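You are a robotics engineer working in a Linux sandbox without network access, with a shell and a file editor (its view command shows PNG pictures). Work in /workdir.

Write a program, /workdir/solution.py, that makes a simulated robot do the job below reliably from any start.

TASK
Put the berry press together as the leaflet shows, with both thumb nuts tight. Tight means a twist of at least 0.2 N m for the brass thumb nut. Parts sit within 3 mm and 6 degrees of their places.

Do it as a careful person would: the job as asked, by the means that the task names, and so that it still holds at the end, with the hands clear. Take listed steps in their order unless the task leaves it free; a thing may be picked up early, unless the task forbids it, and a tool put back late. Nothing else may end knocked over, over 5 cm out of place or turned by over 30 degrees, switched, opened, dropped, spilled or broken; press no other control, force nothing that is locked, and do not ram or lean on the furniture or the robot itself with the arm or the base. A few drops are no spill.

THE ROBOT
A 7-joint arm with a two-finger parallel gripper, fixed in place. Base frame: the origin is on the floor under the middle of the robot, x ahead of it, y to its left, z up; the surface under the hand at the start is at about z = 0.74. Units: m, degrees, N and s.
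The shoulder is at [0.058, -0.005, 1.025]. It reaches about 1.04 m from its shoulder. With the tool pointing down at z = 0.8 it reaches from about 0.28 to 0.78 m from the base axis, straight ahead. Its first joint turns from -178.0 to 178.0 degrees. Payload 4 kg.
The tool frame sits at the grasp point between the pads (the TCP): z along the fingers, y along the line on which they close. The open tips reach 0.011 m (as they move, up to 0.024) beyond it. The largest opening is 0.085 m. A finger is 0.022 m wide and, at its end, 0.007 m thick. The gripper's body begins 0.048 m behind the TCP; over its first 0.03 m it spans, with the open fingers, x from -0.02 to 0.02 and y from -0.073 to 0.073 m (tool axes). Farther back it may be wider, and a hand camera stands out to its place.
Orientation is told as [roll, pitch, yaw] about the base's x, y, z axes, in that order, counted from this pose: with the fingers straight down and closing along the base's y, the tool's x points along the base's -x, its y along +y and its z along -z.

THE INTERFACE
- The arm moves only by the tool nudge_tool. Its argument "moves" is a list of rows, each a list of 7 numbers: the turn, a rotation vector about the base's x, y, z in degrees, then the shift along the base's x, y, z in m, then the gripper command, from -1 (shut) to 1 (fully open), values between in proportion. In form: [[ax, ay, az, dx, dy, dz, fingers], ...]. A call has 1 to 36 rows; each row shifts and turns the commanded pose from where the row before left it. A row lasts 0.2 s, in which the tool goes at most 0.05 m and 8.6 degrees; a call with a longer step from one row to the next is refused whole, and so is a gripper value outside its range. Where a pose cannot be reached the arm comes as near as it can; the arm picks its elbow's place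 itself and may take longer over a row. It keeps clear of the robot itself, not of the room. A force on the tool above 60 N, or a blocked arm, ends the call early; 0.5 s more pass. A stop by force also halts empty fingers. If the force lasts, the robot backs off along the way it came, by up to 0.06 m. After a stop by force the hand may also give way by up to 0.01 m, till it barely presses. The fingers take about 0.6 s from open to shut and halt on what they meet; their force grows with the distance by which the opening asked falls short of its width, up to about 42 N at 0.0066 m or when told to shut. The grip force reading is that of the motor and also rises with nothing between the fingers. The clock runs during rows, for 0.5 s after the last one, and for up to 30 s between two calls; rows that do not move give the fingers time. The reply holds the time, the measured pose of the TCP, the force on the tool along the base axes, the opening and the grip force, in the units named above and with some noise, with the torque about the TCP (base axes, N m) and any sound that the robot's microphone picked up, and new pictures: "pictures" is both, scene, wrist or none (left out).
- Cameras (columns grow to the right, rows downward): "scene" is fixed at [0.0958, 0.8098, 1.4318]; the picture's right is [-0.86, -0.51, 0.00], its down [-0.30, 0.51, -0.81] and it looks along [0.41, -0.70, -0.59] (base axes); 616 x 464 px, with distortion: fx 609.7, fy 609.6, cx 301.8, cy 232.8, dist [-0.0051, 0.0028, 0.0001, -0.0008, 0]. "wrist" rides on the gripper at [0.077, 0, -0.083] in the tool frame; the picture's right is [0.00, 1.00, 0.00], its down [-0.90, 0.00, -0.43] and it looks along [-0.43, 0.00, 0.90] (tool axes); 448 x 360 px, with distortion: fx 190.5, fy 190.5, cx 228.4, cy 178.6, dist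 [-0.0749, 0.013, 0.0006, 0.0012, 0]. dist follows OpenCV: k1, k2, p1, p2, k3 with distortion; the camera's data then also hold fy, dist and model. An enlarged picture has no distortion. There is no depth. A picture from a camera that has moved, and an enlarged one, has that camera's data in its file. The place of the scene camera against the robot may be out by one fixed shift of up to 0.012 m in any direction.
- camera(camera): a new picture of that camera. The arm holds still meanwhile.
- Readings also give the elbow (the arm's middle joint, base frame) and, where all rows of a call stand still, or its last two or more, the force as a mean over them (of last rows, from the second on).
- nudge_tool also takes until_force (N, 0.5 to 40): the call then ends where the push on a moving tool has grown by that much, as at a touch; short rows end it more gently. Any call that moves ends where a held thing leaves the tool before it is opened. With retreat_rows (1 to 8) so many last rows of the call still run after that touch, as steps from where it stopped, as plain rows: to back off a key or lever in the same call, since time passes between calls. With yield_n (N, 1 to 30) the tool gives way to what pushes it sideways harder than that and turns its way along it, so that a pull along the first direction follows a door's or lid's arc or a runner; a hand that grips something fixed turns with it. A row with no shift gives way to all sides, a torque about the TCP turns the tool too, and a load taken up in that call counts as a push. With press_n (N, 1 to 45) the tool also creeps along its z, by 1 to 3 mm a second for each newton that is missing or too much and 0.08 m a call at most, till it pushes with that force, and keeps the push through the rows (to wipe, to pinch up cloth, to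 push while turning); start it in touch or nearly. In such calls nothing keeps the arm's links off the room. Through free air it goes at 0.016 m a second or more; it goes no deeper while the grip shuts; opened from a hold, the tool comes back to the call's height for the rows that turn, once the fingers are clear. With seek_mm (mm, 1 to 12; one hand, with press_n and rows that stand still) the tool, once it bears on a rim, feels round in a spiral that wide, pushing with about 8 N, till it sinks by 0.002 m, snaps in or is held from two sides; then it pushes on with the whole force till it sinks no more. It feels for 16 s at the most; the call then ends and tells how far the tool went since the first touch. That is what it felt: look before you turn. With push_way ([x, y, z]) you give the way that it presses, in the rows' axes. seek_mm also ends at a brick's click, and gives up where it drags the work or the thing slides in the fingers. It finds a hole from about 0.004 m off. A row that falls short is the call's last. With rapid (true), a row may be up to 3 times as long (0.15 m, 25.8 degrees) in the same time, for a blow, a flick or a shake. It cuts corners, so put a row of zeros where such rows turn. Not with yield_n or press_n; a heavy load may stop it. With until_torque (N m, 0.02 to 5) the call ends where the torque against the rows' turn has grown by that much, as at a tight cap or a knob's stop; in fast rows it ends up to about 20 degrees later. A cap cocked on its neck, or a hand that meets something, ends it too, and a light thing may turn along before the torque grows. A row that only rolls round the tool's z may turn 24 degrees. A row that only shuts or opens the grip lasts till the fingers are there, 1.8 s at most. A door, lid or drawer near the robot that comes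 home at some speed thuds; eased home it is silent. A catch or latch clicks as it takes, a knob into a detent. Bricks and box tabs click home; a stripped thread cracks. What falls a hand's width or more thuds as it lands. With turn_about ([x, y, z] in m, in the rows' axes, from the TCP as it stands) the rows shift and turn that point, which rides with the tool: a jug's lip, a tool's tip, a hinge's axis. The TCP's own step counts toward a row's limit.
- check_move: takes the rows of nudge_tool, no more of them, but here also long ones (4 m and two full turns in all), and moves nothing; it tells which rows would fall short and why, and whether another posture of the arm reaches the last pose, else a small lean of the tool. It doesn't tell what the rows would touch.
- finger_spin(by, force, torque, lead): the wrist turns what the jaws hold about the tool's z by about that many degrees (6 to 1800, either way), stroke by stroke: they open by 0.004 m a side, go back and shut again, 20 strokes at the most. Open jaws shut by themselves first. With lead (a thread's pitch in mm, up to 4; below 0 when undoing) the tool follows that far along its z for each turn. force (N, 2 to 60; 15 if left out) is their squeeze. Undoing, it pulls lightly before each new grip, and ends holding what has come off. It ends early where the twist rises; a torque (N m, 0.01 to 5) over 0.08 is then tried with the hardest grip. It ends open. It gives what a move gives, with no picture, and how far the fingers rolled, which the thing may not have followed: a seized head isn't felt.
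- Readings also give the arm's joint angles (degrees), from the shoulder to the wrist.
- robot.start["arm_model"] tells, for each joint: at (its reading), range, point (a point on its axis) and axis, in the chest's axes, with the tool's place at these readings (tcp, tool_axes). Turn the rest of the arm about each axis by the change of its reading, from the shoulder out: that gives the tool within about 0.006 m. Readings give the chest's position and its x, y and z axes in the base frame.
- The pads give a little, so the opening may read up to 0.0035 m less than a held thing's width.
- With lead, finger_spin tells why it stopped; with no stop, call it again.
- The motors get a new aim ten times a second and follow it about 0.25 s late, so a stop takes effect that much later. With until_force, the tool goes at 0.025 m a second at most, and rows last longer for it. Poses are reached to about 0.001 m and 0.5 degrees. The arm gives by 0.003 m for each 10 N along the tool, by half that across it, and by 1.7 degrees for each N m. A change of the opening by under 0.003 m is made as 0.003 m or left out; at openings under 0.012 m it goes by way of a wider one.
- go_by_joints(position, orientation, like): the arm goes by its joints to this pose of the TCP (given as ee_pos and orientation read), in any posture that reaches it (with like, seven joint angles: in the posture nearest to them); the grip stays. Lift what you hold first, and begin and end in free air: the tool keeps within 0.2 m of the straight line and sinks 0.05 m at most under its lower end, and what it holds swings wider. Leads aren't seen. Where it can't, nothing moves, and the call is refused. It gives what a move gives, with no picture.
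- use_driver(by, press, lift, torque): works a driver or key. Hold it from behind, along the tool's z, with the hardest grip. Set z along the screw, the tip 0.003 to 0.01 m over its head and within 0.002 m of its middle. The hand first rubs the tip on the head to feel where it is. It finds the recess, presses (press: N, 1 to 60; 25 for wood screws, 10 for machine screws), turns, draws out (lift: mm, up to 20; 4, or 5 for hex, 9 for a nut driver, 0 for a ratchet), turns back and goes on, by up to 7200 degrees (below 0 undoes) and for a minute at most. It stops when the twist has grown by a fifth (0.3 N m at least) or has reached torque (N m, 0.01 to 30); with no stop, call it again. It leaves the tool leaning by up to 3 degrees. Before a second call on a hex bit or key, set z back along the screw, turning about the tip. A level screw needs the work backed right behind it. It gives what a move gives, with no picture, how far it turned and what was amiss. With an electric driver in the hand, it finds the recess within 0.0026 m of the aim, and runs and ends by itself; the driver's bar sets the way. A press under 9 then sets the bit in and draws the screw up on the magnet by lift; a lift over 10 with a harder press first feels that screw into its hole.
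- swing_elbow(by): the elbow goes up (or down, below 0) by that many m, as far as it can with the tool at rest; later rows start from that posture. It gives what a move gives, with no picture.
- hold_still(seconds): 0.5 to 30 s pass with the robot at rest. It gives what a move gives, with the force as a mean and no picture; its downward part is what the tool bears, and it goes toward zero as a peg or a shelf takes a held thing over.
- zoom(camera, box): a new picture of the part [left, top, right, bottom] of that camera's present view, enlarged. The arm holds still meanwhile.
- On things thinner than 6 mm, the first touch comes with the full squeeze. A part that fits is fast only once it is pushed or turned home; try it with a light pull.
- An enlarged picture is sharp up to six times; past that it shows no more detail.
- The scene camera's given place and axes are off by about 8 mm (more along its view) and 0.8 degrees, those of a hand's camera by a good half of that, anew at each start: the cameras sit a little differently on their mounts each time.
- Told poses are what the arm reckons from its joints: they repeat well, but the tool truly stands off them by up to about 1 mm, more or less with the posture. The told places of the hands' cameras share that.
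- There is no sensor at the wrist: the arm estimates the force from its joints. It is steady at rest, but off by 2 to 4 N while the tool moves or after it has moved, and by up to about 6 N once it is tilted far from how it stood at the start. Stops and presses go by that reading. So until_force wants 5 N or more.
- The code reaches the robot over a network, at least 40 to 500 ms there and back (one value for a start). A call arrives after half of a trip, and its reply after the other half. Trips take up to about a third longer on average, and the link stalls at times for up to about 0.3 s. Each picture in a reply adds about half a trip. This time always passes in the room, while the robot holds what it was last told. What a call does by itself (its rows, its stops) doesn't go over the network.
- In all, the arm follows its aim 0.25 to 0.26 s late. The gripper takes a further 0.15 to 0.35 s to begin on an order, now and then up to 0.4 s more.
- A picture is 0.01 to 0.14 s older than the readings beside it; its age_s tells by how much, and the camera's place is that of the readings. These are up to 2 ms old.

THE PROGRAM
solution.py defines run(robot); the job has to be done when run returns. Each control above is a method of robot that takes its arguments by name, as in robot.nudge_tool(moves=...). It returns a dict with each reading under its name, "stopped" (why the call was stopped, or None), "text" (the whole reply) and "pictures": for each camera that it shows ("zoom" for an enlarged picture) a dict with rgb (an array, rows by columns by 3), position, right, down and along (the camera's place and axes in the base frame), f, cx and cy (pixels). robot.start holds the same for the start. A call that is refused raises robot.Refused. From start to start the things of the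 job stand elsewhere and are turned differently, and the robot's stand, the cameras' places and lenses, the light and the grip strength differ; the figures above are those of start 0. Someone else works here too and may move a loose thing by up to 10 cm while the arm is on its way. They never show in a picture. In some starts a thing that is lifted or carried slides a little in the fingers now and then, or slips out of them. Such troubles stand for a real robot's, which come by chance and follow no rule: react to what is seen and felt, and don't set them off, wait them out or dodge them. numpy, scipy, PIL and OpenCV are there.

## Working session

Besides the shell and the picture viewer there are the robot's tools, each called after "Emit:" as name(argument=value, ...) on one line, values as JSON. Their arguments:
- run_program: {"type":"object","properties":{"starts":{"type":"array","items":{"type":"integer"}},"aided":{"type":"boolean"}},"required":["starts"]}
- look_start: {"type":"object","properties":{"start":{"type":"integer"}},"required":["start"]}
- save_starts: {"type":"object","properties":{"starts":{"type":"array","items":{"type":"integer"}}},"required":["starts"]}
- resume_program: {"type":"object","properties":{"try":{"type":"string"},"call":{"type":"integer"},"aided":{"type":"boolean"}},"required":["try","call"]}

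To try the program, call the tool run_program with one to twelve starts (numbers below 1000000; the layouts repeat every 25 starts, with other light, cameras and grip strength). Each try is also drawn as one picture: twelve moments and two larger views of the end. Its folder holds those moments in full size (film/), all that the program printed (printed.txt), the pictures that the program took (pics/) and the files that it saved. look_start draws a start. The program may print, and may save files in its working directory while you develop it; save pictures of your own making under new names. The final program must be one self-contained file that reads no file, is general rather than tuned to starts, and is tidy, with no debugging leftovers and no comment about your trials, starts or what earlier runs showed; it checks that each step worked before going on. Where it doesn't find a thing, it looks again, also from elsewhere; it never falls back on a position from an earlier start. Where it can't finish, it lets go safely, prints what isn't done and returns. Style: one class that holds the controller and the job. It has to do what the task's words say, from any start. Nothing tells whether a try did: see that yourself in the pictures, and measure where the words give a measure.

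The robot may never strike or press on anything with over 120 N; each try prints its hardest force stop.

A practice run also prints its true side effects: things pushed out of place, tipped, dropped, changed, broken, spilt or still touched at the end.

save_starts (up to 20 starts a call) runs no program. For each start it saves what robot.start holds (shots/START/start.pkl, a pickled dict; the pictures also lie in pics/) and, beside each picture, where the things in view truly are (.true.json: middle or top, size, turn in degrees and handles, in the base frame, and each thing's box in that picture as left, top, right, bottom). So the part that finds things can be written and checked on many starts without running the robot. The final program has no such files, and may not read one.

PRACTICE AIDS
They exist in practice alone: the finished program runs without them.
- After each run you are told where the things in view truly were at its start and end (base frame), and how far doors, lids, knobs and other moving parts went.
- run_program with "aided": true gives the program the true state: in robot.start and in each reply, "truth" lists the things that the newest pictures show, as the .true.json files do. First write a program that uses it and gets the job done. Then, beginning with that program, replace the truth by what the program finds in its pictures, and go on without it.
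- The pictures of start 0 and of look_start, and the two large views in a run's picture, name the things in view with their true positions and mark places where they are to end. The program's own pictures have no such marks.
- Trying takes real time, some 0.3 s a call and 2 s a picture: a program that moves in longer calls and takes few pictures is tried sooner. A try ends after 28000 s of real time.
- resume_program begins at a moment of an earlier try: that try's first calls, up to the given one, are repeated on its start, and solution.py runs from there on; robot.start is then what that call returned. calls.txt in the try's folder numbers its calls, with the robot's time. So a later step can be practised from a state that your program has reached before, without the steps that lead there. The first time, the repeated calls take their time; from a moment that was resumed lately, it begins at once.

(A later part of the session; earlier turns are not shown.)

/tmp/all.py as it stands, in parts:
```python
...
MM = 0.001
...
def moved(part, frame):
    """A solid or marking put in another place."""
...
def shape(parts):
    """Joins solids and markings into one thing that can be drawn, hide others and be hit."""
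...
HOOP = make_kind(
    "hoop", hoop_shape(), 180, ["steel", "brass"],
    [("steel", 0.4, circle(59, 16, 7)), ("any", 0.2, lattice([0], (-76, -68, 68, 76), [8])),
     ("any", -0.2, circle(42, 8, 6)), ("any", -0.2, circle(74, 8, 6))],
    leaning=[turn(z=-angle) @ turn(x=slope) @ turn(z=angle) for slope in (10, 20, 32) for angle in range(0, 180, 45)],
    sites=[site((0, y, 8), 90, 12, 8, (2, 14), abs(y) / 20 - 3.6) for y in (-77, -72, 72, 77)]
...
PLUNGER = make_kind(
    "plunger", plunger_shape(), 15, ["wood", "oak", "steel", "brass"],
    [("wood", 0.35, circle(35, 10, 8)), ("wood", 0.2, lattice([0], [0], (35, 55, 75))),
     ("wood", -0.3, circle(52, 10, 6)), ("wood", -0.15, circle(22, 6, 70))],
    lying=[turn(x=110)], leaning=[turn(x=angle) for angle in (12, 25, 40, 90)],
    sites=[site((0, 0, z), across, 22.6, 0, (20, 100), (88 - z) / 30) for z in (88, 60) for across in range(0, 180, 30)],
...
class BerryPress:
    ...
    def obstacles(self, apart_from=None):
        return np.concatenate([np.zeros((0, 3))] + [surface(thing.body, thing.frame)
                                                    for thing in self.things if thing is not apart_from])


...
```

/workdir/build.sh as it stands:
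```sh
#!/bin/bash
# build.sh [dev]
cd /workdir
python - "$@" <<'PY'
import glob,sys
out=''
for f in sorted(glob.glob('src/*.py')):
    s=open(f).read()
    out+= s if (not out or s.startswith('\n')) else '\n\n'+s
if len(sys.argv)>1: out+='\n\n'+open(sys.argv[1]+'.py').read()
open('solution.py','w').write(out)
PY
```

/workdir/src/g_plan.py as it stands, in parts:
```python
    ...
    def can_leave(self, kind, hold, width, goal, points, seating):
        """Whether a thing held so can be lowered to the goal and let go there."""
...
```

```bash
cd /workdir && cat src/g_plan.py src/h_job.py dev.py
```

```text
    # ------------------------------------------------------------ choosing grips and places

    def twist_cost(self, tools):
        return (wrap(heading(tools[..., :3, 0]) - heading(tools[..., :3, 3] - self.shoulder)) / 130) ** 2

    def standoff(self, body, hold):
        """The step back along the tool that takes the fingers well off a held thing."""
        local = surface(body, inverse(hold))
        return shift(z=min(local[abs(local[:, 0]) < 0.03, 2].min() - 0.045, -0.05))

    def hand_fits(self, opening, tools, points, margin):
        return all(lowest(hand(opening), tool) > self.table + 2 * MM
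                   and clearance(hand(opening), tool, points, 0.01) > margin for tool in tools)

    def can_take(self, thing, grip, gap, points):
        tool = thing.frame @ grip.take
        if (not self.reachable(tool) or lowest(hand(grip.width), tool) < self.table + 2 * MM
                or clearance(hand(grip.width + 3 * MM), grip.hold, surface(thing.body, np.eye(4)), MM) < 0):
            return False
        back = self.standoff(thing.body, grip.hold)
        way = [tool @ shift(z=part * back[2, 3]) for part in (0, 0.3, 0.6, 1)]
        return self.reachable(way[-1]) and self.hand_fits(grip.width + 2 * gap, way, points, 0.65 * gap)

    def can_leave(self, kind, hold, width, goal, points, seating):
        """Whether a thing held so can be lowered to the goal and let go there."""
        tool = goal @ hold
        mouth, clear = (kind.mouth, kind.clear) if seating else (0.0, 0.03)
        if not (self.reachable(tool) and self.reachable(shift(z=mouth + 0.006) @ tool)):
            return False
        back = self.standoff(kind.body, hold)
        way_out = [tool @ shift(z=part * back[2, 3]) for part in (0, 0.3, 0.6, 1)]
        way_in = [shift(z=height) @ tool for height in np.linspace(0, clear, 7)[1:]]
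        bent = [self.drawn_in(step) @ inverse(hold) for step in way_in if self.overreach(step) > 0]
        return (self.hand_fits(width + 2 * RELEASE_GAP, way_out, points, 2 * MM)
                and self.hand_fits(width, map(self.drawn_in, way_in), points, 2 * MM)
                and all(clearance(kind.body, frame, points) > 1.5 * MM for frame in bent))

    def best_goal(self, kind, hold, width, goals, points, seating):
        """The first of the goals, which come in order of liking, that suits a thing held so."""
        goals = np.array(goals)
        tools = goals @ hold
        for k in np.argsort(self.twist_cost(tools) + (0 if seating else np.linspace(0, 2, len(goals)))):
            if (180 - lean(tools[k]) < 62 and lowest(hand(width), tools[k]) > self.table + 2 * MM
                    and self.can_leave(kind, hold, width, goals[k], points, seating)):
                return goals[k]
        return None

    def plan(self, things, goals, seating):
        """The easiest way to take one of the things to one of the goals, or None."""
        kind = things[0].kind
        grips = grips_of(kind)
        at_goal = np.degrees(np.arccos(np.clip(-np.array(goals)[:, 2, :3] @ grips.holds[:, :3, 2].T, -1, 1))).min(0)
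        suits = grips.firm & (at_goal < kind.steepest) if seating else at_goal < 61
        costs = grips.costs + np.where(suits, lean_cost(at_goal), np.inf)[:, None]
        options = []
        for rank, thing in enumerate(things):
            tools = thing.frame @ grips.takes
            total = costs + lean_cost(180 - lean(tools)) + self.twist_cost(tools) + 0.1 * rank
            usable = np.isfinite(total) & (lean(tools) > 118) & (abs(tools[..., 2, 1]) < 0.5)
            options += [(total[k, roll] + extra, rank, k, roll, gap) for k, roll in np.argwhere(usable)
                        for gap, extra in ((0.009, 0), (0.005, 1.5))]
        points = [self.obstacles(thing) for thing in things]
        hopeless = set()
        for _, rank, k, roll, gap in sorted(options):
            grip = Record(take=grips.takes[k, roll], hold=grips.holds[k], width=grips.widths[k])
            if k not in hopeless and self.can_take(things[rank], grip, gap, points[rank]):
                goal = self.best_goal(kind, grip.hold, grip.width, goals, points[rank], seating)
                if goal is not None:
                    return Record(thing=things[rank], grip=grip, gap=gap, goal=goal)
                hopeless.add(k)
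        return None

    def free_places(self, thing, upright):
        """Frames to set a thing down in on free table near it; lying, so that a leaning hand can stand it up."""
        kind, points = thing.kind, self.obstacles(thing)
        points = cKDTree(points[points[:, 2] < self.table + 0.12, :2])
        stances = [stance for stance in kind.stances if lowest(kind.body, stance) < MM and (lean(stance) < 1) == upright]
        spots = np.array([self.from_polar(self.azimuth + azimuth, radius, self.table)[:3, 3]
                          for azimuth in range(-60, 61, 3) for radius in np.arange(0.36, 0.63, 0.03)])
        room = points.query(spots[:, :2])[0] - max([girth(kind.body, stance) for stance in stances], default=0)
        inside = np.array([cv2.pointPolygonTest(self.table_top, spot[:2].tolist(), True) > 0.03 for spot in spots])
        usable = inside & (room > 0.025) & (np.linalg.norm(spots - self.press.frame[:3, 3], axis=1) > 0.2)
        cost = np.linalg.norm(spots - thing.frame[:3, 3], axis=1) + 8 * np.maximum(0.06 - room, 0)
        frames = [shift(*spot) @ turn(z=yaw) @ stance for spot in spots[usable][np.argsort(cost[usable])[:40:4]]
                  for stance in stances for yaw in range(0, 360, 30)]
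        return [frame for frame in frames if upright or all(
            self.reachable(shift(*frame[:3, 3]) @ turn(z=heading(-frame[:3, 2])) @ turn(y=-pitch) @ turn(z=180)
                           @ pose(axes=TOOL_DOWN)) for pitch in (35, 55))]

    # ------------------------------------------------------------ handling

    def take(self, plan):
        """Grips the thing of a plan. Returns False if a close look calls for a new plan."""
        thing, grip = plan.thing, plan.grip
        back = self.standoff(thing.body, grip.hold)
        self.opening = grip.width + 2 * plan.gap
        self.fly(thing.frame @ grip.take @ back)
        self.check_table(thing)
        view = self.look(apply(thing.frame, thing.body.corners))
        others = [other for other in self.things if other is not thing]
        askew = float(abs(wrap(lean(thing.frame), 90)) > 3 or lowest(thing.body, thing.frame) > self.table + 3 * MM)
        seen = max((refit([view], alike, others, 0.3 * askew) for alike in lookalikes(thing)),
                   key=lambda found: found.score)
        if seen.score < 0.4:
            raise RuntimeError(f"the {thing.kind.name} is no longer where it was")
        distance, angle = apart(thing.frame @ grip.take, seen.frame @ grip.take)
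        thing.frame = seen.frame
        if distance > 0.005 or angle > 10:
            return False
        goal = thing.frame @ grip.take
        self.correct(goal @ shift(z=0.65 * back[2, 3]), goal, speed=0.1, until_force=14)
        if apart(self.tool, goal)[0] > 0.004:
            raise RuntimeError(f"the fingers met something on the way to the {thing.kind.name}")
        x, _, z = apply(inverse(self.tool), goal[:3, 3])
        self.grip(0)
        if abs(self.width - grip.width) > 0.004:
            self.grip(grip.width + 2 * plan.gap)
            raise RuntimeError(f"the fingers did not close squarely on the {thing.kind.name}")
        self.things = others
        self.load = Record(kind=thing.kind, body=thing.body, width=self.width, frame=shift(x, 0, z) @ inverse(grip.hold))
        return True

    def holding_at(self, frame, height=0.0):
        """The tool pose that holds the load so high over this frame."""
        return self.drawn_in(shift(z=height) @ frame @ inverse(self.load.frame))

    def let_go(self):
        """Opens and backs off. Returns the thing where it was left."""
        load, self.load = self.load, None
        thing = make_thing(load.kind, self.tool @ load.frame)
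        self.grip(load.width + 2 * RELEASE_GAP)
        self.move(self.drawn_in(self.aim @ self.standoff(load.body, inverse(load.frame))), speed=0.08, still=1)
        self.things.append(thing)
        return thing

    def set_down(self, goal):
        """Stands the load on the table."""
        self.fly(self.holding_at(goal, 0.02))
        self.sight_load(self.look(apply(self.tool @ self.load.frame, self.load.body.corners)))
        self.correct(self.holding_at(goal, 0.008), speed=0.06)
        self.correct(self.holding_at(goal, -1.5 * MM), speed=0.012, until_force=10)
        thing = self.let_go()
        thing.frame = goal
        seen = refit([self.look(apply(goal, thing.body.corners))], thing, self.things)
        if seen.score < 0.4:
            raise RuntimeError(f"the {thing.kind.name} did not stay where it was set down")
        thing.frame = seen.frame

    def rearrange(self, things):
        """Sets one of the things down where it is easy to take, upright if that can be done in one go."""
        for upright in (True, False):
            for thing in things:
                places = self.free_places(thing, upright)
                plan = places and self.plan([thing], places, False)
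                if plan:
                    if self.take(plan):
                        self.set_down(plan.goal)
                    return
        raise RuntimeError(f"no way was found to take the {things[0].kind.name}")

    def put_aside(self):
        """Gets the load out of the hand, on a free place if it can."""
        load = self.load
        thing = make_thing(load.kind, self.tool @ load.frame)
        for upright in (True, False):
            places = self.free_places(thing, upright)
            goal = self.best_goal(load.kind, inverse(load.frame), load.width, places, self.obstacles(),
                                  False) if places else None
            if goal is not None:
                self.fly(self.holding_at(goal, 0.02))
                break
        drop = lowest(load.body, self.tool @ load.frame) - self.table + 0.003
        self.correct(shift(z=-drop) @ self.tool, speed=0.02, until_force=10)
        self.let_go()

    # ------------------------------------------------------------ fitting the parts

    def sight_seat(self, seat):
        """Measures the load and the press in one picture."""
        held = make_thing(self.load.kind, self.tool @ self.load.frame)
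        goal = self.press.frame @ seat
        view = self.look(np.concatenate([apply(held.frame, held.body.corners), apply(goal, held.body.corners),
                                         goal[:3, 3] + circle(50, 8, 0)]))
        self.sight_load(view)
        held.frame = self.tool @ self.load.frame
        self.sight_press(view, [held] + [thing for thing in self.things if thing is not self.press])

    def insert(self, seat):
        """Lowers the load into a seat, given in the pan's frame, until it bears there."""
        kind = self.load.kind

        def over(height):
            return self.holding_at(self.press.frame @ seat, height)

        def short():
            return apply(inverse(self.press.frame @ seat) @ self.tool @ self.load.frame, kind.body.middle)[2] \
                - kind.body.middle[2]

        self.fly(over(kind.clear))
        self.sight_seat(seat)
        if not self.can_leave(kind, inverse(self.load.frame), self.load.width, self.press.frame @ seat,
                              self.obstacles(), True) or 180 - lean(over(0)) > kind.steepest + 3:
            raise RuntimeError(f"the {kind.name} has shifted in the fingers")
        self.correct(*[over(height) for height in np.linspace(kind.clear - 0.004, kind.mouth + 0.011, 4)],
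                     speed=0.1, still=1, **({"until_force": 15} if kind is STAVE else {}))
        for _ in range(3):
            self.sight_seat(seat)
            for height in (0.007, 0.004):
                self.correct(over(kind.mouth + height), speed=0.02)
            self.correct(over(kind.mouth - 0.004), speed=0.012, until_force=kind.push)
            if short() < kind.mouth - 0.002 and kind is not NUT:
                self.move(over(0.004), speed=0.025, until_force=kind.push)
                self.move(over(-0.003), speed=0.012, until_force=kind.push)
            if short() < (kind.mouth + 0.002 if kind is NUT else 0.0015):
                return
            self.correct(over(kind.mouth + 0.011), speed=0.05, still=1)
        raise RuntimeError(f"the {kind.name} does not go home")

    def tighten(self):
        """Screws the nut in the fingers down until it is tight."""
        load, self.load = self.load, None
        for _ in range(6):
            self.note(self.robot.finger_spin(by=720, force=15, torque=NUT_TORQUE, lead=NUT_LEAD))
            self.aim, self.opening = self.tool, self.width
            if self.reply["stopped"]:
                break
        tight = "torque asked" in (self.reply["stopped"] or "")
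        self.load = Record(**{**vars(load), "width": self.opening - 2 * RELEASE_GAP})
        thing = self.let_go()
        if not tight:
            raise RuntimeError("the nut did not come tight")
        return thing

    def confirm(self, seat, thing):
        """Looks whether the thing sits in its seat, and if so counts it as part of the press."""
        goal = self.press.frame @ seat.frame
        view = self.look(np.r_[apply(goal, thing.body.corners), goal[:3, 3] + circle(50, 8, 0)])
        thing.frame = goal
        self.sight_press(view, [other for other in self.things if other is not self.press])
        thing.frame = goal = self.press.frame @ seat.frame
        seen = refit([view], thing, self.things, 1.0, 0.4)
        distance = np.linalg.norm(apply(seen.frame, thing.body.middle) - apply(goal, thing.body.middle))
        if seen.score < 0.35 or distance > 0.0025 or lean(seen.frame) > 4:
            raise RuntimeError(f"the {thing.kind.name} does not sit in its place")
        seat.filled = True
        self.things = [other for other in self.things if other is not thing]
        self.press.body = shape(self.press.body.parts + [moved(part, seat.frame) for part in thing.body.parts])

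    def draw_pan_near(self):
        """Slides the pan by its near rod if the far one is out of an upright hand's reach. Returns whether."""
        def excess(frame):
            return max(self.overreach(pose(apply(frame, [x, 0, 0.206]), TOOL_DOWN)) for x in (-ROD, ROD))

        frame = self.press.frame
        if excess(frame) < 0:
            return False
        side = 180 * (frame[:3, 0] @ (frame[:3, 3] - self.shoulder) > 0)
        options = []
        for angle in (0, -20, 20, -40, 40):
            way = (frame @ turn(z=side + angle))[:3, 0]
            far = next((far for far in np.arange(0.006, 0.1, 0.002) if excess(shift(*way * far) @ frame) < -0.004), None)
            if far:
                blocking = [thing for thing in self.things if thing is not self.press and any(
                    clearance(self.press.body, shift(*way * part * far) @ frame, surface(thing.body, thing.frame)) < 0.008
                    for part in (0.5, 1))]
                if all(thing.kind.sites for thing in blocking):
                    options.append((far + 0.03 * len(blocking) + abs(angle) / 2000, way * (far + 0.007), blocking))
        if not options:
            raise RuntimeError("there is no room to draw the pan nearer")
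        _, pull, blocking = min(options, key=lambda option: option[0])
        if blocking:
            self.rearrange(blocking)
            return True
        rod = min((turn(z=side) @ shift(ROD, 0, 0.14) @ turn(z=across) @ pose(axes=TOOL_DOWN) for across in (-90, 90)),
                  key=lambda hold: self.twist_cost(frame @ hold))
        self.opening = 0.032
        self.fly(self.drawn_in(shift(z=0.075) @ frame @ rod))
        self.check_table(self.press)
        self.sight_press(self.look(), [])
        goal = self.press.frame @ rod
        if self.correct(shift(z=0.06) @ goal, goal, speed=0.1, until_force=14):
            raise RuntimeError("the fingers met something on the way to the rod")
        self.grip(0)
        if abs(self.width - 0.014) < 0.003:
            self.move(shift(*pull) @ self.aim, speed=0.03, still=1)
            self.move(self.tool, speed=0.03)
            self.press.frame = shift(*(self.tool - goal)[:2, 3]) @ self.press.frame
        self.grip(0.032)
        self.move(self.drawn_in(shift(z=0.075) @ self.aim), speed=0.1, still=1)
        view = self.look()
        self.press.frame = polish([view], self.press, self.things).frame
        self.sight_press(view, [])
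        return True

    def next_seat(self):
        """The leaflet's order; of the pockets those by the rods come first, then the far ones."""
        def rank(seat):
            by_rod = abs(seat.frame[1, 3]) < MM
            distance = np.linalg.norm((self.press.frame @ seat.frame)[:3, 3] - self.shoulder)
            return [kind is seat.kind for kind in PARTS].index(True), not by_rod, -distance

        return min((seat for seat in self.seats if not seat.filled), key=rank)

    def step(self):
        """Does the next thing that brings the press nearer to being whole."""
        if self.draw_pan_near():
            return
        seat = self.next_seat()
        kind, place = seat.kind, self.press.frame @ seat.frame
        things = sorted((thing for thing in self.things if thing.kind is kind),
                        key=lambda thing: apart(thing.frame, place)[0])
        if not things:
            raise RuntimeError(f"no {kind.name} was found")
        plan = self.plan(things, [place @ turn(z=angle) for angle in range(0, 360, kind.period)], True)
        if plan is None:
            self.rearrange(things)
            return
        turned = inverse(self.press.frame) @ plan.goal
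        if self.take(plan):
            self.insert(turned)
            self.confirm(seat, self.tighten() if kind is NUT else self.let_go())

    def clear_off(self):
        """Empties the hand and raises it over everything."""
        if self.load:
            self.put_aside()
        if self.width < 0.002 or self.opening == 0:
            self.grip(self.width + 2 * RELEASE_GAP)
        back = self.drawn_in(self.tool @ shift(z=-0.04))
        self.correct(back, self.drawn_in(shift(z=max(self.table + 0.25 - back[2, 3], 0)) @ back), speed=0.1)

    def assemble(self):
        """Works through the seats; after a setback it clears off and looks at everything again."""
        known, setbacks = False, 0
        for _ in range(MOST_STEPS):
            if all(seat.filled for seat in self.seats) or setbacks > MOST_SETBACKS:
                break
            try:
                if not known:
                    if setbacks:
                        self.clear_off()
                    self.survey()
                    known = True
                self.step()
            except (RuntimeError, self.robot.Refused) as trouble:
                print(f"Setback: {trouble}.")
                known, setbacks = False, setbacks + 1
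        try:
            self.clear_off()
        except (RuntimeError, self.robot.Refused) as trouble:
            print(f"The hand could not clear off: {trouble}.")
        left = [seat.kind.name for seat in self.seats if not seat.filled]
        print(f"Not fitted: {', '.join(left)}." if left else "The press is together and both nuts are tight.")


def run(robot):
    BerryPress(robot).assemble()
# ---- dev logging (not part of the final program)
import time as _time
_LOG = open('log.txt', 'w')
_J = {}
def _log(*a):
    j = _J.get('j')
    print(f"[{_J.get('n',0)} t={j.reply['time_s']:.0f}]" if j else '', *a, file=_LOG, flush=True)
def _fmt(f):
    return f"({f[0,3]*1000:.1f},{f[1,3]*1000:.1f},{f[2,3]*1000:.1f} r{np.degrees(rotvec(f[:3,:3])).round(1).tolist()})"
def _overlay(view, items, name):
    im = cv2.resize(view.rgb[..., ::-1], None, fx=2, fy=2, interpolation=cv2.INTER_CUBIC)
    ts = [Record(body=b, frame=f) for b, f in items]
    for i, t in enumerate(ts):
        for p in outline(view, t.body, t.frame, [o for o in ts if o is not t], 3.0).pixels:
            cv2.circle(im, tuple(int(round(v * 16)) for v in (p + .5) * 2 - .5), 12, [(255, 255, 0), (0, 255, 0)][i % 2], -1, cv2.LINE_AA, 4)
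    cv2.imwrite(f"o{_J['n']:03d}_{name}.jpg", im, [1, 80])
class _Robot:
    def __init__(s, r): s.r = r; s.start = r.start; s.Refused = r.Refused
    def __getattr__(s, k):
        def call(**a):
            _J['n'] = _J.get('n', 0) + 1
            out = getattr(s.r, k)(**a)
            if out.get('truth'): _J['truth'] = out['truth']
            if out.get('stopped') or k == 'finger_spin': _log('  ', k, 'STOP', out.get('stopped'), 'F', out.get('wrist_force'), 'T', out.get('torque'), 'w', out.get('grip_width'), 'z', out['ee_pos'][2], out.get('fingers rolled', ''))
            if 'sound' in out.get('text', '').lower() or 'heard' in out.get('text', '').lower(): _log('   SOUND', [l for l in out['text'].split('\n') if 'sound' in l.lower() or 'heard' in l.lower()])
            if 'short' in out.get('text', '').lower(): _log('   SHORT', [l for l in out['text'].split('\n') if 'short' in l.lower()])
            return out
        return call
_fit0 = fit
def fit(*a, **k):
    _J['fit'] = r = _fit0(*a, **k); return r
class Dev(BerryPress):
    def __init__(s, r):
        super().__init__(r); _J['j'] = s
    def look(s, points=None):
        s.view = super().look(points); return s.view
    def survey(s):
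        super().survey()
        _log('survey', len(s.things), 'lens', (s.lens_error[:3] * 1000).round(1), 'table', round(s.table, 4), *[f"{t.kind.name[:3]}{np.round(apply(t.frame,t.body.middle)*1000).astype(int).tolist()}L{lean(t.frame):.0f}/{getattr(t,'score',0):.2f}" for t in s.things])
    def take(s, p):
        t = p.thing.frame @ p.grip.take; f0 = p.thing.frame
        _log('take', p.thing.kind.name, _fmt(f0), f'w{p.grip.width*1000:.0f} tilt{180-lean(t):.0f} roll{np.degrees(np.arcsin(t[2,1])):.0f} q7 {s.posture(t)[6]:.0f} gap{p.gap*1000:.0f} hold', (p.grip.hold[:3, 3] * 1000).round())
        try: return super().take(p)
        finally:
            _log('   seen', _fmt(inverse(f0) @ p.thing.frame), f"score {_J['fit'].score:.2f} width {s.width*1000:.1f} F {s.reply['grip_force']}")
            _overlay(s.view, [(p.thing.body, p.thing.frame)], 'take')
    def sight_load(s, v):
        f0 = s.load.frame
        try: super().sight_load(v)
        finally: _log('   load', _fmt(inverse(f0) @ s.load.frame), f"{_J['fit'].score:.2f}", end_ := '')
    def sight_press(s, v, o):
        f0 = s.press.frame
        try: super().sight_press(v, o)
        finally:
            _log('   press', _fmt(inverse(f0) @ s.press.frame), f"{_J['fit'].score:.2f}")
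            if s.load: _overlay(v, [(s.press.body, s.press.frame), (s.load.body, v.tool @ s.load.frame)], 'seat')
    def insert(s, seat):
        s.seat = seat; _log('insert', _fmt(seat))
        try: super().insert(seat)
        finally: s.seat = None
    def move(s, *g, **o):
        r = super().move(*g, **o)
        if getattr(s, 'seat', None) is not None and s.load and o.get('speed', 1) < 0.04:
            _log('   at', _fmt(inverse(s.press.frame @ s.seat) @ s.tool @ s.load.frame), 'F', s.reply['wrist_force'])
        elif g and not r and apart(s.tool, g[-1])[0] > 0.004: _log('   OFF', _fmt(inverse(g[-1]) @ s.tool), s.reply['joint angles'])
        return r
    def confirm(s, seat, thing):
        b = s.press.body
        try: super().confirm(seat, thing)
        finally:
            _log('confirm', thing.kind.name, _fmt(inverse(s.press.frame @ seat.frame) @ _J['fit'].frame), f"{_J['fit'].score:.2f}")
            _overlay(s.view, [(b, s.press.frame), (thing.body, _J['fit'].frame)], 'confirm')
    def set_down(s, goal):
        _log('set_down', _fmt(goal)); super().set_down(goal); _log('   now', _fmt(inverse(goal) @ s.things[-1].frame), f"{_J['fit'].score:.2f}")
    def draw_pan_near(s):
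        f0 = s.press.frame; r = super().draw_pan_near()
        if r: _log('dragged', _fmt(inverse(f0) @ s.press.frame))
        return r
    def clear_off(s):
        import sys
        _log('clear_off'); super().clear_off()
_print = print
def print(*a, **k):
    if 'file' not in k: _log('PRINT', *a); a = (f"[{_J.get('n')}]",) + a
    _print(*a, **k)
def run(robot):
    t0 = _time.time(); c0 = _time.process_time()
    j = Dev(_Robot(robot)); j.assemble()
    print(f"sim {j.reply['time_s']:.0f}s real {_time.time()-t0:.0f}s cpu {_time.process_time()-c0:.0f}s")
```

```bash
cd /workdir && cat src/c_vision.py src/d_search.py
```

```text
# ---------------------------------------------------------------- pictures

def make_view(picture):
    """A picture with its camera; told is the camera's pose as reported, frame as corrected."""
    u, _, vt = np.linalg.svd(np.array([picture["right"], picture["down"], picture["along"]]).T)
    told = pose(picture["position"], u @ vt)
    return Record(told=told, frame=told, rgb=np.asarray(picture["rgb"]), slopes=None, tool=None,
                  opening=None, focal=np.array([picture["f"], picture.get("fy", picture["f"])]),
                  centre=np.array([picture["cx"], picture["cy"]]),
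                  dist=np.array(picture.get("dist", [0.0] * 5), float))


def distort(view, xy):
    k1, k2, p1, p2, k3 = view.dist
    x, y = xy[..., 0], xy[..., 1]
    r2 = np.minimum(x * x + y * y, 4.0)
    gain = 1 + r2 * (k1 + r2 * (k2 + r2 * k3))
    return np.stack([x * gain + 2 * p1 * x * y + p2 * (r2 + 2 * x * x),
                     y * gain + 2 * p2 * x * y + p1 * (r2 + 2 * y * y)], -1)


def project(view, points, frame=None):
    local = apply(inverse(view.frame if frame is None else frame), points)
    xy = local[..., :2] / np.maximum(local[..., 2:], 1e-4)
    return (distort(view, xy) if view.dist.any() else xy) * view.focal + view.centre


def unproject(view, pixels, height):
    """Where the rays of these pixels meet a level plane."""
    seen = (np.asarray(pixels, float) - view.centre) / view.focal
    xy = seen.copy()
    for _ in range(8):
        xy += seen - distort(view, xy)
    rays = np.concatenate([xy, np.ones_like(xy[..., :1])], -1) @ view.frame[:3, :3].T
    return view.frame[:3, 3] + rays * (height - view.frame[2, 3]) / np.minimum(rays[..., 2:], -1e-6)


def within(view, pixels, border=2.0):
    rows, columns = view.rgb.shape[:2]
    return ((pixels[..., 0] > border) & (pixels[..., 0] < columns - 1 - border)
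            & (pixels[..., 1] > border) & (pixels[..., 1] < rows - 1 - border))


def sample(image, pixels, outside=0):
    """Bilinear values of an image at an array of pixels of any shape."""
    flat = np.clip(pixels.reshape(-1, 2), -9, 9999).astype(np.float32)
    padded = np.resize(flat, (len(flat) // 512 + 1, 512, 2))
    values = cv2.remap(image, padded, None, cv2.INTER_LINEAR, borderValue=[outside] * 4)
    return values.reshape(-1, *image.shape[2:])[:len(flat)].reshape(pixels.shape[:-1] + image.shape[2:])


def edge_strength(view, pixels, normals):
    """Relative contrast across a line through each pixel, less that along it."""
    if view.slopes is None:
        image = cv2.GaussianBlur(view.rgb.astype(np.float32), (0, 0), 0.7)
        level = cv2.GaussianBlur(image.mean(2), (0, 0), 6)[..., None] + 40
        view.slopes = [cv2.Scharr(image, -1, dx, 1 - dx) / 32 / level for dx in (1, 0)]
    gx, gy = (sample(slope, pixels) for slope in view.slopes)
    nx, ny = normals[..., :1], normals[..., 1:]
    return np.linalg.norm(gx * nx + gy * ny, axis=-1) - 0.7 * np.linalg.norm(gx * ny - gy * nx, axis=-1)


def outline(view, body, frame, others=(), spacing=4.0):
    """Points along those edges of the body that the view shows, with their normals in the picture."""
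    eye = view.frame[:3, 3]
    start, end, left, right = np.moveaxis(body.edges, 1, 0)
    sight = apply(inverse(frame), eye) - (start + end) / 2
    a, b = (unit(sight) * left).sum(1), (unit(sight) * right).sum(1)
    shown = np.flatnonzero((a * b < 0) | ((a > 0) & (b > 0) & body.crease))
    span = project(view, apply(frame, end[shown])) - project(view, apply(frame, start[shown]))
    length = np.minimum(np.linalg.norm(span, axis=1), 1500)
    total = np.cumsum(length)
    marks = np.arange(spacing / 2, total[-1] if len(total) else 0, spacing)
    k = np.searchsorted(total, marks)
    edge, part = shown[k], 1 - (total[k] - marks) / length[k]
    local = start[edge] + part[:, None] * (end[edge] - start[edge])
    points = apply(frame, local)
    pixels = project(view, points)
    keep = within(view, pixels, 3)
    blockers = [(body, frame, 0.1 * MM)] + [(other.body, other.frame, -0.7 * MM) for other in others]
    if view.tool is not None:
        blockers.append((hand_shape(view.opening, False), view.tool, 0.0))
    for other, at, margin in blockers:
        keep[keep] = ~hidden(eye, points[keep], other, at, margin)
    normals = unit(span[k])[:, ::-1] * [1, -1]
    return Record(view=view, local=local[keep], pixels=pixels[keep], normals=normals[keep],
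                  edge=edge[keep], part=part[keep], rim=(a * b < 0)[edge[keep]])


def find_edges(line, reach):
    """Adds the picture's best edges within reach (pixels) across each outline point."""
    step = 0.5 if reach <= 8 else 1.0
    offsets = np.arange(-reach - step, reach + 1.5 * step, step)
    normals = line.normals[:, None]
    across = line.pixels[:, None] + offsets[:, None] * normals
    along = 1.2 * normals[..., ::-1] * [1, -1]
    strength = sum(edge_strength(line.view, across + k * along, normals) for k in (-1, 0, 1)) / 3
    before, here, after = strength[:, :-2], strength[:, 1:-1], strength[:, 2:]
    peaks = np.where((here > before) & (here >= after), np.maximum(here - 0.008, 0), 0)
    places = offsets[1:-1] + step * np.clip(
        0.5 * (after - before) / np.maximum(2 * here - before - after, 1e-9), -1, 1)
    best = np.argsort(-peaks, axis=1)[:, :6]
    peaks = np.take_along_axis(peaks, best, 1)
    line.found, line.trust = np.take_along_axis(places, best, 1), peaks / (peaks + 0.03)
    return line


def match(line, offset, width):
    """Weight of each outline point and the edge it is drawn to, once it has moved so far across."""
    liking = line.trust * np.exp(-0.5 * ((line.found - offset[:, None]) / np.reshape(width, (-1, 1))) ** 2)
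    total = liking.sum(1)
    return total / (total + 0.25), (liking * line.found).sum(1) / (total + 1e-9)


def across(line, frame, camera=None):
    """How far each outline point moves across the outline when the body takes this frame."""
    return ((project(line.view, apply(frame, line.local), camera) - line.pixels) * line.normals).sum(1)


def spread(x, y, z, about_x, about_y, about_z):
    """How uncertain a pose is, given in mm and degrees."""
    return np.r_[np.array([x, y, z]) * MM, np.radians([about_x, about_y, about_z])]


def best_guesses(edges, slopes, reach):
    """The few steps, out of many drawn from the prior, that put the outline nearest to edges."""
    steps = np.random.default_rng(0).normal(size=(4000, 6)) * 1.1
    steps[0] = 0
    bins = np.linspace(-1, 1, 61)
    few = slice(None, None, len(slopes) // 300 + 1)
    gaps = edges.found[few, None] / reach[few, None, None] - bins[:, None]
    liking = (edges.trust[few, None] * np.exp(-0.5 * (gaps / 0.07) ** 2)).max(2)
    index = np.round((slopes[few] @ steps.T / reach[few, None] + 1) * 30).astype(int)
    total = np.take_along_axis(liking, np.clip(index, 0, 60), 1).mean(0)
    return steps[np.argsort(0.004 * (steps ** 2).sum(1) - total)[:8]]


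def fit(views, body, frame, doubt, others=(), about=None):
    """Moves the body until its outline lies on the pictures' edges.

    doubt is the spread of its pose along and about the axes of about (default: upright, in its
    middle). The result's score is the share of the outline that found an edge.
    """
    about = shift(*apply(frame, body.middle)) if about is None else about
    held = inverse(about) @ frame
    state, score, lines = np.zeros(6), 0.0, []
    for first in (True, False, False):
        at = nudged(about, state * doubt) @ held
        lines = [line for line in (outline(view, body, at, others) for view in views) if len(line.local)]
        if sum(len(line.local) for line in lines) < 12:
            return Record(frame=at, score=0.0, lines=[])
        slopes, reach, sharp = [], [], []
        for line in lines:
            slope = np.stack([across(line, nudged(about, (state + step) * doubt) @ held) * 100
                              for step in np.eye(6) / 100], 1)
            scale = line.view.focal[0] / np.linalg.norm(line.view.frame[:3, 3] - apply(at, body.middle))
            width = max(0.6, 0.25 * MM * scale)
            wide = np.clip(2.5 * np.linalg.norm(slope, axis=1).max(), 4 * width, 70) if first else 4 * width
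            find_edges(line, wide)
            slopes.append(slope)
            reach.append(np.full(len(slope), wide))
            sharp.append(np.full(len(slope), width))
        slopes, reach, sharp = np.concatenate(slopes), np.concatenate(reach), np.concatenate(sharp)
        edges = Record(found=np.concatenate([line.found for line in lines]),
                       trust=np.concatenate([line.trust for line in lines]))
        results = []
        for step in best_guesses(edges, slopes, reach) if first else [np.zeros(6)]:
            for width in np.geomspace(np.maximum(reach / 9, 1.5 * sharp), sharp, 7):
                weight, target = match(edges, slopes @ step, width)
                pull = slopes.T * weight / width ** 2 / max(4, len(weight) / 40)
                step = np.linalg.solve(pull @ slopes + np.eye(6), pull @ target - state)
            results.append((weight.mean() - 0.004 * (state + step) @ (state + step), weight.mean(), step))
        _, score, step = max(results, key=lambda result: result[0])
        state = state + step
    return Record(frame=nudged(about, state * doubt) @ held, score=score, lines=lines)


def calibrate(views, body, frame):
    """The wrist camera's mounting error and the body's frame, from views of it from many sides."""
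    lines = []
    for view in views:
        found = fit([view], body, frame, spread(5, 5, 3, 0.5, 0.5, 2))
        if found.score > 0.4 and len(found.lines[0].local) > 60:
            line = found.lines[0]
            line.weight, line.target = match(line, across(line, found.frame), 0.7)
            lines.append(line)

    def placed(state):
        return shift(*state[6:9]) @ frame @ turn(z=np.degrees(state[9]))

    def misfit(state):
        wobble = state[10:].reshape(-1, 3)
        errors = [(across(line, shift(*own) @ placed(state), nudged(line.view.told, state[:6])) - line.target)
                  * np.sqrt(line.weight / line.weight.sum() * 100) for line, own in zip(lines, wobble)]
        return np.concatenate(errors + [state[:6] / spread(4, 4, 4, 0.5, 0.5, 0.5), wobble.ravel() / (0.3 * MM),
                                        [(placed(state)[2, 3] - TABLE_HEIGHT) / TABLE_DOUBT]])

    state = least_squares(misfit, np.zeros(10 + 3 * len(lines)), x_scale=1e-3).x
    return Record(lens_error=state[:6], frame=placed(state), count=len(lines), wobble=state[10:].reshape(-1, 3))

# ---------------------------------------------------------------- finding things on the table

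def silhouette(view, body, frame, grow):
    """Mask of the pixels that the body covers, grown by some pixels."""
    mask = np.zeros(view.rgb.shape[:2], np.uint8)
    ahead = view.frame[:3, 3] + 0.01 * view.frame[:3, 2]
    part = np.linspace(0, 1, 8)[:, None, None, None]
    for solid in body.solids:
        corners = apply(frame, solid.corners)
        points = (corners[:, None] * part + corners * (1 - part)).reshape(-1, 3) if len(corners) < 12 else corners
        pixels = project(view, points[(points - ahead) @ view.frame[:3, 2] > 0])
        if len(pixels):
            cv2.fillConvexPoly(mask, cv2.convexHull(np.round(pixels).astype(np.int32)), 1)
    return cv2.dilate(mask, np.ones((2 * grow + 1, 2 * grow + 1), np.uint8)) > 0


def relative_colour(view, clear):
    """Each pixel's lightness, redness and yellowness less those of the table top there."""
    red, green, blue = cv2.split(np.log(cv2.GaussianBlur(view.rgb.astype(np.float32), (0, 0), 0.6) + 8))
    colour = np.stack([(red + green) / 2, red - green, green - blue], -1)
    rows, columns = np.mgrid[-1:1:clear.shape[0] * 1j, -1:1:clear.shape[1] * 1j].astype(np.float32)
    terms = np.stack([rows ** i * columns ** j for i in range(4) for j in range(4 - i)], -1)
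    few = clear & (np.add.outer(np.arange(clear.shape[0]) % 4, np.arange(clear.shape[1]) % 4) == 0)
    values, basis = colour[few], terms[few]
    typical = np.median(values[values[:, 0] >= np.median(values[:, 0])], 0)
    off = values - typical
    for slack in (0.4, 0.25, 0.15, 0.12):
        weight = np.exp(-0.5 * ((off / [slack, 0.04, 0.06]) ** 2).sum(1)) + 1e-12
        weighted = basis.T * weight / weight.sum()
        model = np.linalg.solve(weighted @ basis + 2e-3 * np.eye(10), weighted @ (values - typical))
        off = values - typical - basis @ model
    return cv2.split((colour - typical - terms @ model).astype(np.float32))


def ramp(values, none, full):
    return np.clip((values - none) / (full - none), 0, 1)


def read_colours(view):
    """Adds a map for each material: 1 where it shows, -1 on bare table, 0 where it may be hidden."""
    clear = ~silhouette(view, hand_shape(view.opening, False), view.tool, 3)
    light, red, yellow = relative_colour(view, clear)
    thin = ramp(cv2.morphologyEx(light, cv2.MORPH_BLACKHAT, np.ones((11, 11), np.uint8)), 0.1, 0.25)
    grey = ramp(red, 0.11, 0.06) * ramp(yellow, 0.16, 0.09)
    glare = np.maximum(ramp(light, 0.07, 0.14), ramp(yellow, -0.05, -0.11) * ramp(light, -0.15, -0.05))
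    bare = grey * ramp(yellow, -0.12, -0.06) * ramp(light, -0.6, -0.35) * (1 - thin) * (1 - glare)
    brown = ramp(red, 0.04, 0.09) * ramp(red, 0.55, 0.42)
    materials = {"paint": ramp(red, 0.3, 0.45) * ramp(yellow, 0.3, 0.15),
                 "wood": brown * ramp(yellow, 0.07, 0.13),
                 "oak": brown * ramp(yellow, 0.19, 0.27) * ramp(red, 0.1, 0.16),
                 "brass": np.maximum(ramp(yellow, 0.15, 0.3) * ramp(red - yellow / 2, 0.06, 0.0), glare),
                 "steel": thin * grey, "any": 1 - bare}
    view.maps = {name: ((shown - bare) * clear).astype(np.float32) for name, shown in materials.items()}
    view.maps["seen"] = clear.astype(np.float32)
    return view


def account_for(views, thing):
    """Takes a thing that has been found out of the maps of its materials."""
    for view in views:
        covered = silhouette(view, thing.body, thing.frame, 1)
        for name in thing.kind.materials:
            view.maps[name][covered] = np.minimum(view.maps[name][covered], 0)


def support(views, kind, frame):
    """How well the colours in and around a thing at this frame agree with it, from -1 to 1."""
    total = 0.0
    for name, weight, points in kind.probes:
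        pixels = [project(view, apply(frame, points)) for view in views]
        shown, seen = (sum(sample(view.maps[key], at) for view, at in zip(views, pixels)) for key in (name, "seen"))
        total += weight * (shown / (seen + 0.5)).mean()
    return total


def candidates(views, kind, stances, centre):
    """The frames at which the kind's colours fit best, tried cell by cell all over the table."""
    count, border = 440, 96
    steps = (np.arange(0, count, 8) + 3.5 - count / 2) * CELL
    coarse = np.stack(np.meshgrid(steps, steps, [0.0]), -1)[:, :, 0] + centre

    @functools.lru_cache(maxsize=None)
    def layer(name, level):
        shown, seen = np.zeros((2, count, count), np.float32)
        for view in views:
            pixels = project(view, coarse + 2 * level * CELL * UP).astype(np.float32)
            pixels[~within(view, pixels, -300)] = np.nan
            pixels = cv2.patchNaNs(cv2.resize(pixels, (count, count)), -9)
            shown += cv2.remap(view.maps[name], pixels, None, cv2.INTER_LINEAR)
            seen += cv2.remap(view.maps["seen"], pixels, None, cv2.INTER_LINEAR)
        return np.pad(shown / (seen + 0.5), border)

    found = []
    for stance in stances:
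        period = kind.period if lean(stance) < 1 else 360
        turns = np.ceil(np.radians(period) * girth(kind.body, stance) / (1.5 * CELL))
        yaws = np.linspace(0, period, int(turns), endpoint=False)
        best, best_yaw = np.zeros((2, count, count), np.float32)
        for yaw in yaws:
            total = np.zeros_like(best)
            for name, weight, points in kind.probes:
                cells = np.round(apply(turn(z=yaw) @ stance, points) / CELL / [1, 1, 2]).astype(int)
                for x, y, level in cells + [border, border, 0]:
                    cv2.scaleAdd(layer(name, max(level, 0))[y:y + count, x:x + count],
                                 weight / len(cells), total, total)
            np.putmask(best_yaw, total > best, yaw)
            best = np.maximum(best, total)
        for row, column in np.argwhere((best == cv2.dilate(best, np.ones((5, 5), np.uint8))) & (best > 0.15)):
            place = centre + CELL * np.array([column - count / 2, row - count / 2, 0])
            found.append((best[row, column], shift(*place) @ turn(z=best_yaw[row, column]) @ stance))
    return [frame for _, frame in sorted(found, key=lambda pair: -pair[0])]


def make_thing(kind, frame):
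    return Record(kind=kind, body=kind.body, frame=frame)


def overlaps(thing, others):
    """Whether a good part of the thing lies inside another."""
    inner = apply(thing.frame, np.concatenate([points for _, weight, points in thing.kind.probes if weight > 0]))
    return any((distance_to(inner, other.body, other.frame) < 0).mean() > 0.22 for other in others)


def refit(views, thing, others, loose=0.0, scale=1.0):
    """The thing fitted to the pictures as it rests; loose (0 to 1) also frees its height and lean."""
    tip = 0.1 + 1.5 * loose * np.degrees(CELL / thing.body.radius)
    doubt = spread(3, 3, 0.6 + 4 * loose, tip, tip, np.degrees(CELL / girth(thing.body, thing.frame))) * scale
    found = fit(views, thing.body, thing.frame, doubt, [other for other in others if other is not thing])
    return Record(kind=thing.kind, body=thing.body, frame=found.frame, score=found.score,
                  shown=sum(len(line.local) for line in found.lines))


def polish(views, thing, others, loose=0.0):
    """The best of several fits that begin a little turned."""
    middle = shift(*apply(thing.frame, thing.body.middle))
    step = np.degrees(2 * CELL / girth(thing.body, thing.frame))
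    starts = [middle @ turn(z=k * step) @ inverse(middle) @ thing.frame for k in (0, -1, 1, -2, 2)]
    best = max((refit(views, Record(**{**vars(thing), "frame": start}), others, loose) for start in starts),
               key=lambda result: result.score)
    return refit(views, best, others, loose, 0.3)


def lookalikes(thing):
    """The thing, and the thing end for end where that has much the same outline and could rest so."""
    middle = shift(*thing.body.middle)
    frames = [thing.frame @ middle @ flip @ inverse(middle) for flip in thing.kind.flips]
    return [thing] + [make_thing(thing.kind, frame) for frame in frames if thing.kind is NUT or lean(frame) < 120]


def find(views, kind, count, known, centre, awkward=False):
    """Up to count things of a kind, other than the known ones: on the table or the stand, or anyhow."""
    stands = [thing for thing in known if thing.kind is STAND]
    trials = []
    for frame in candidates(views, kind, kind.awkward if awkward else kind.stances, centre):
        thing = make_thing(kind, frame)
        if len(trials) >= (40 if awkward else 4) + 5 * count:
            break
        if lowest(kind.body, frame) > centre[2] + 5 * MM and not awkward:
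            foot = [[*apply(frame, kind.body.middle)[:2], centre[2] + 6 * MM]]
            if not any(distance_to(foot, stand.body, stand.frame)[0] < 0 for stand in stands):
                continue
        if not overlaps(thing, known):
            trials += [refit(views, alike, known, float(awkward)) for alike in lookalikes(thing)]
    for trial in trials:
        trial.support = support(views, kind, trial.frame)
    found = []
    for trial in sorted(trials, key=lambda trial: -2 * trial.score - trial.support):
        if len(found) < count and trial.support > 0.2 and not overlaps(trial, known + found):
            best = polish(views, trial, known + found, float(awkward))
            if best.score > 0.4 and best.score + support(views, kind, best.frame) > 0.8:
                found.append(best)
    for thing in found:
        account_for(views, thing)
    return found
```

```bash
cd /workdir && python - <<'E'
import re
def sub(f,a,b):
    s=open(f).read(); assert s.count(a)==1,(f,a,s.count(a)); open(f,'w').write(s.replace(a,b))
sub('src/g_plan.py','def can_leave(self, kind, hold, width, goal, points, seating):','def can_leave(self, kind, hold, width, goal, points, seating, margin=2 * MM):')
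sub('src/g_plan.py','way_out, points, 2 * MM)','way_out, points, margin)')
sub('src/g_plan.py','way_in), points, 2 * MM)','way_in), points, margin)')
sub('src/g_plan.py','points) > 1.5 * MM for frame in bent','points) > 0.75 * margin for frame in bent')
sub('src/h_job.py','self.obstacles(), True) or 180','self.obstacles(), True, -MM) or 180')
sub('src/h_job.py','''        self.press.body = shape(self.press.body.parts + [moved(part, seat.frame) for part in thing.body.parts])''',
'''        parts = [moved(part, seat.frame) for part in thing.body.parts]
        if thing.kind in (HOOP, PLUNGER):  # they have play, so their edges do not tell where the pan is
            parts = [Record(**{**vars(part), "edges": part.edges[:0]}) for part in parts]
        self.press.body = shape(self.press.body.parts + parts)''')
sub('src/h_job.py','if thing.kind in (HOOP, PLUNGER):','if thing.kind is HOOP or thing.kind is PLUNGER:')
E
./build.sh dev && grep -n "hoop\|plunger\|crossbar" runs/015_start0/log.txt | head -20
```

```text
130:[208 t=394] take hoop (518.4,-216.9,739.1 r[-0.0, 0.0, 94.0]) w12 tilt0 roll0 q7 26 gap9 hold [  0. -72.  27.]
143:[225 t=420] confirm hoop (0.6,1.5,0.5 r[-0.4, 0.1, 0.5]) 0.65
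144:[225 t=420] take plunger (770.4,334.3,738.6 r[0.0, 0.0, 9.6]) w23 tilt15 roll-0 q7 17 gap9 hold [-2. -1. 96.]
157:[242 t=447] confirm plunger (1.1,0.8,-1.1 r[-0.1, 0.3, 0.0]) 0.66
158:[242 t=447] take crossbar (761.3,-272.3,739.0 r[-0.0, 0.0, 1.1]) w25 tilt15 roll0 q7 29 gap9 hold [-6.  0. 29.]
171:[259 t=477] confirm crossbar (-0.7,-0.1,0.0 r[-0.5, 0.3, -0.5]) 0.53
```

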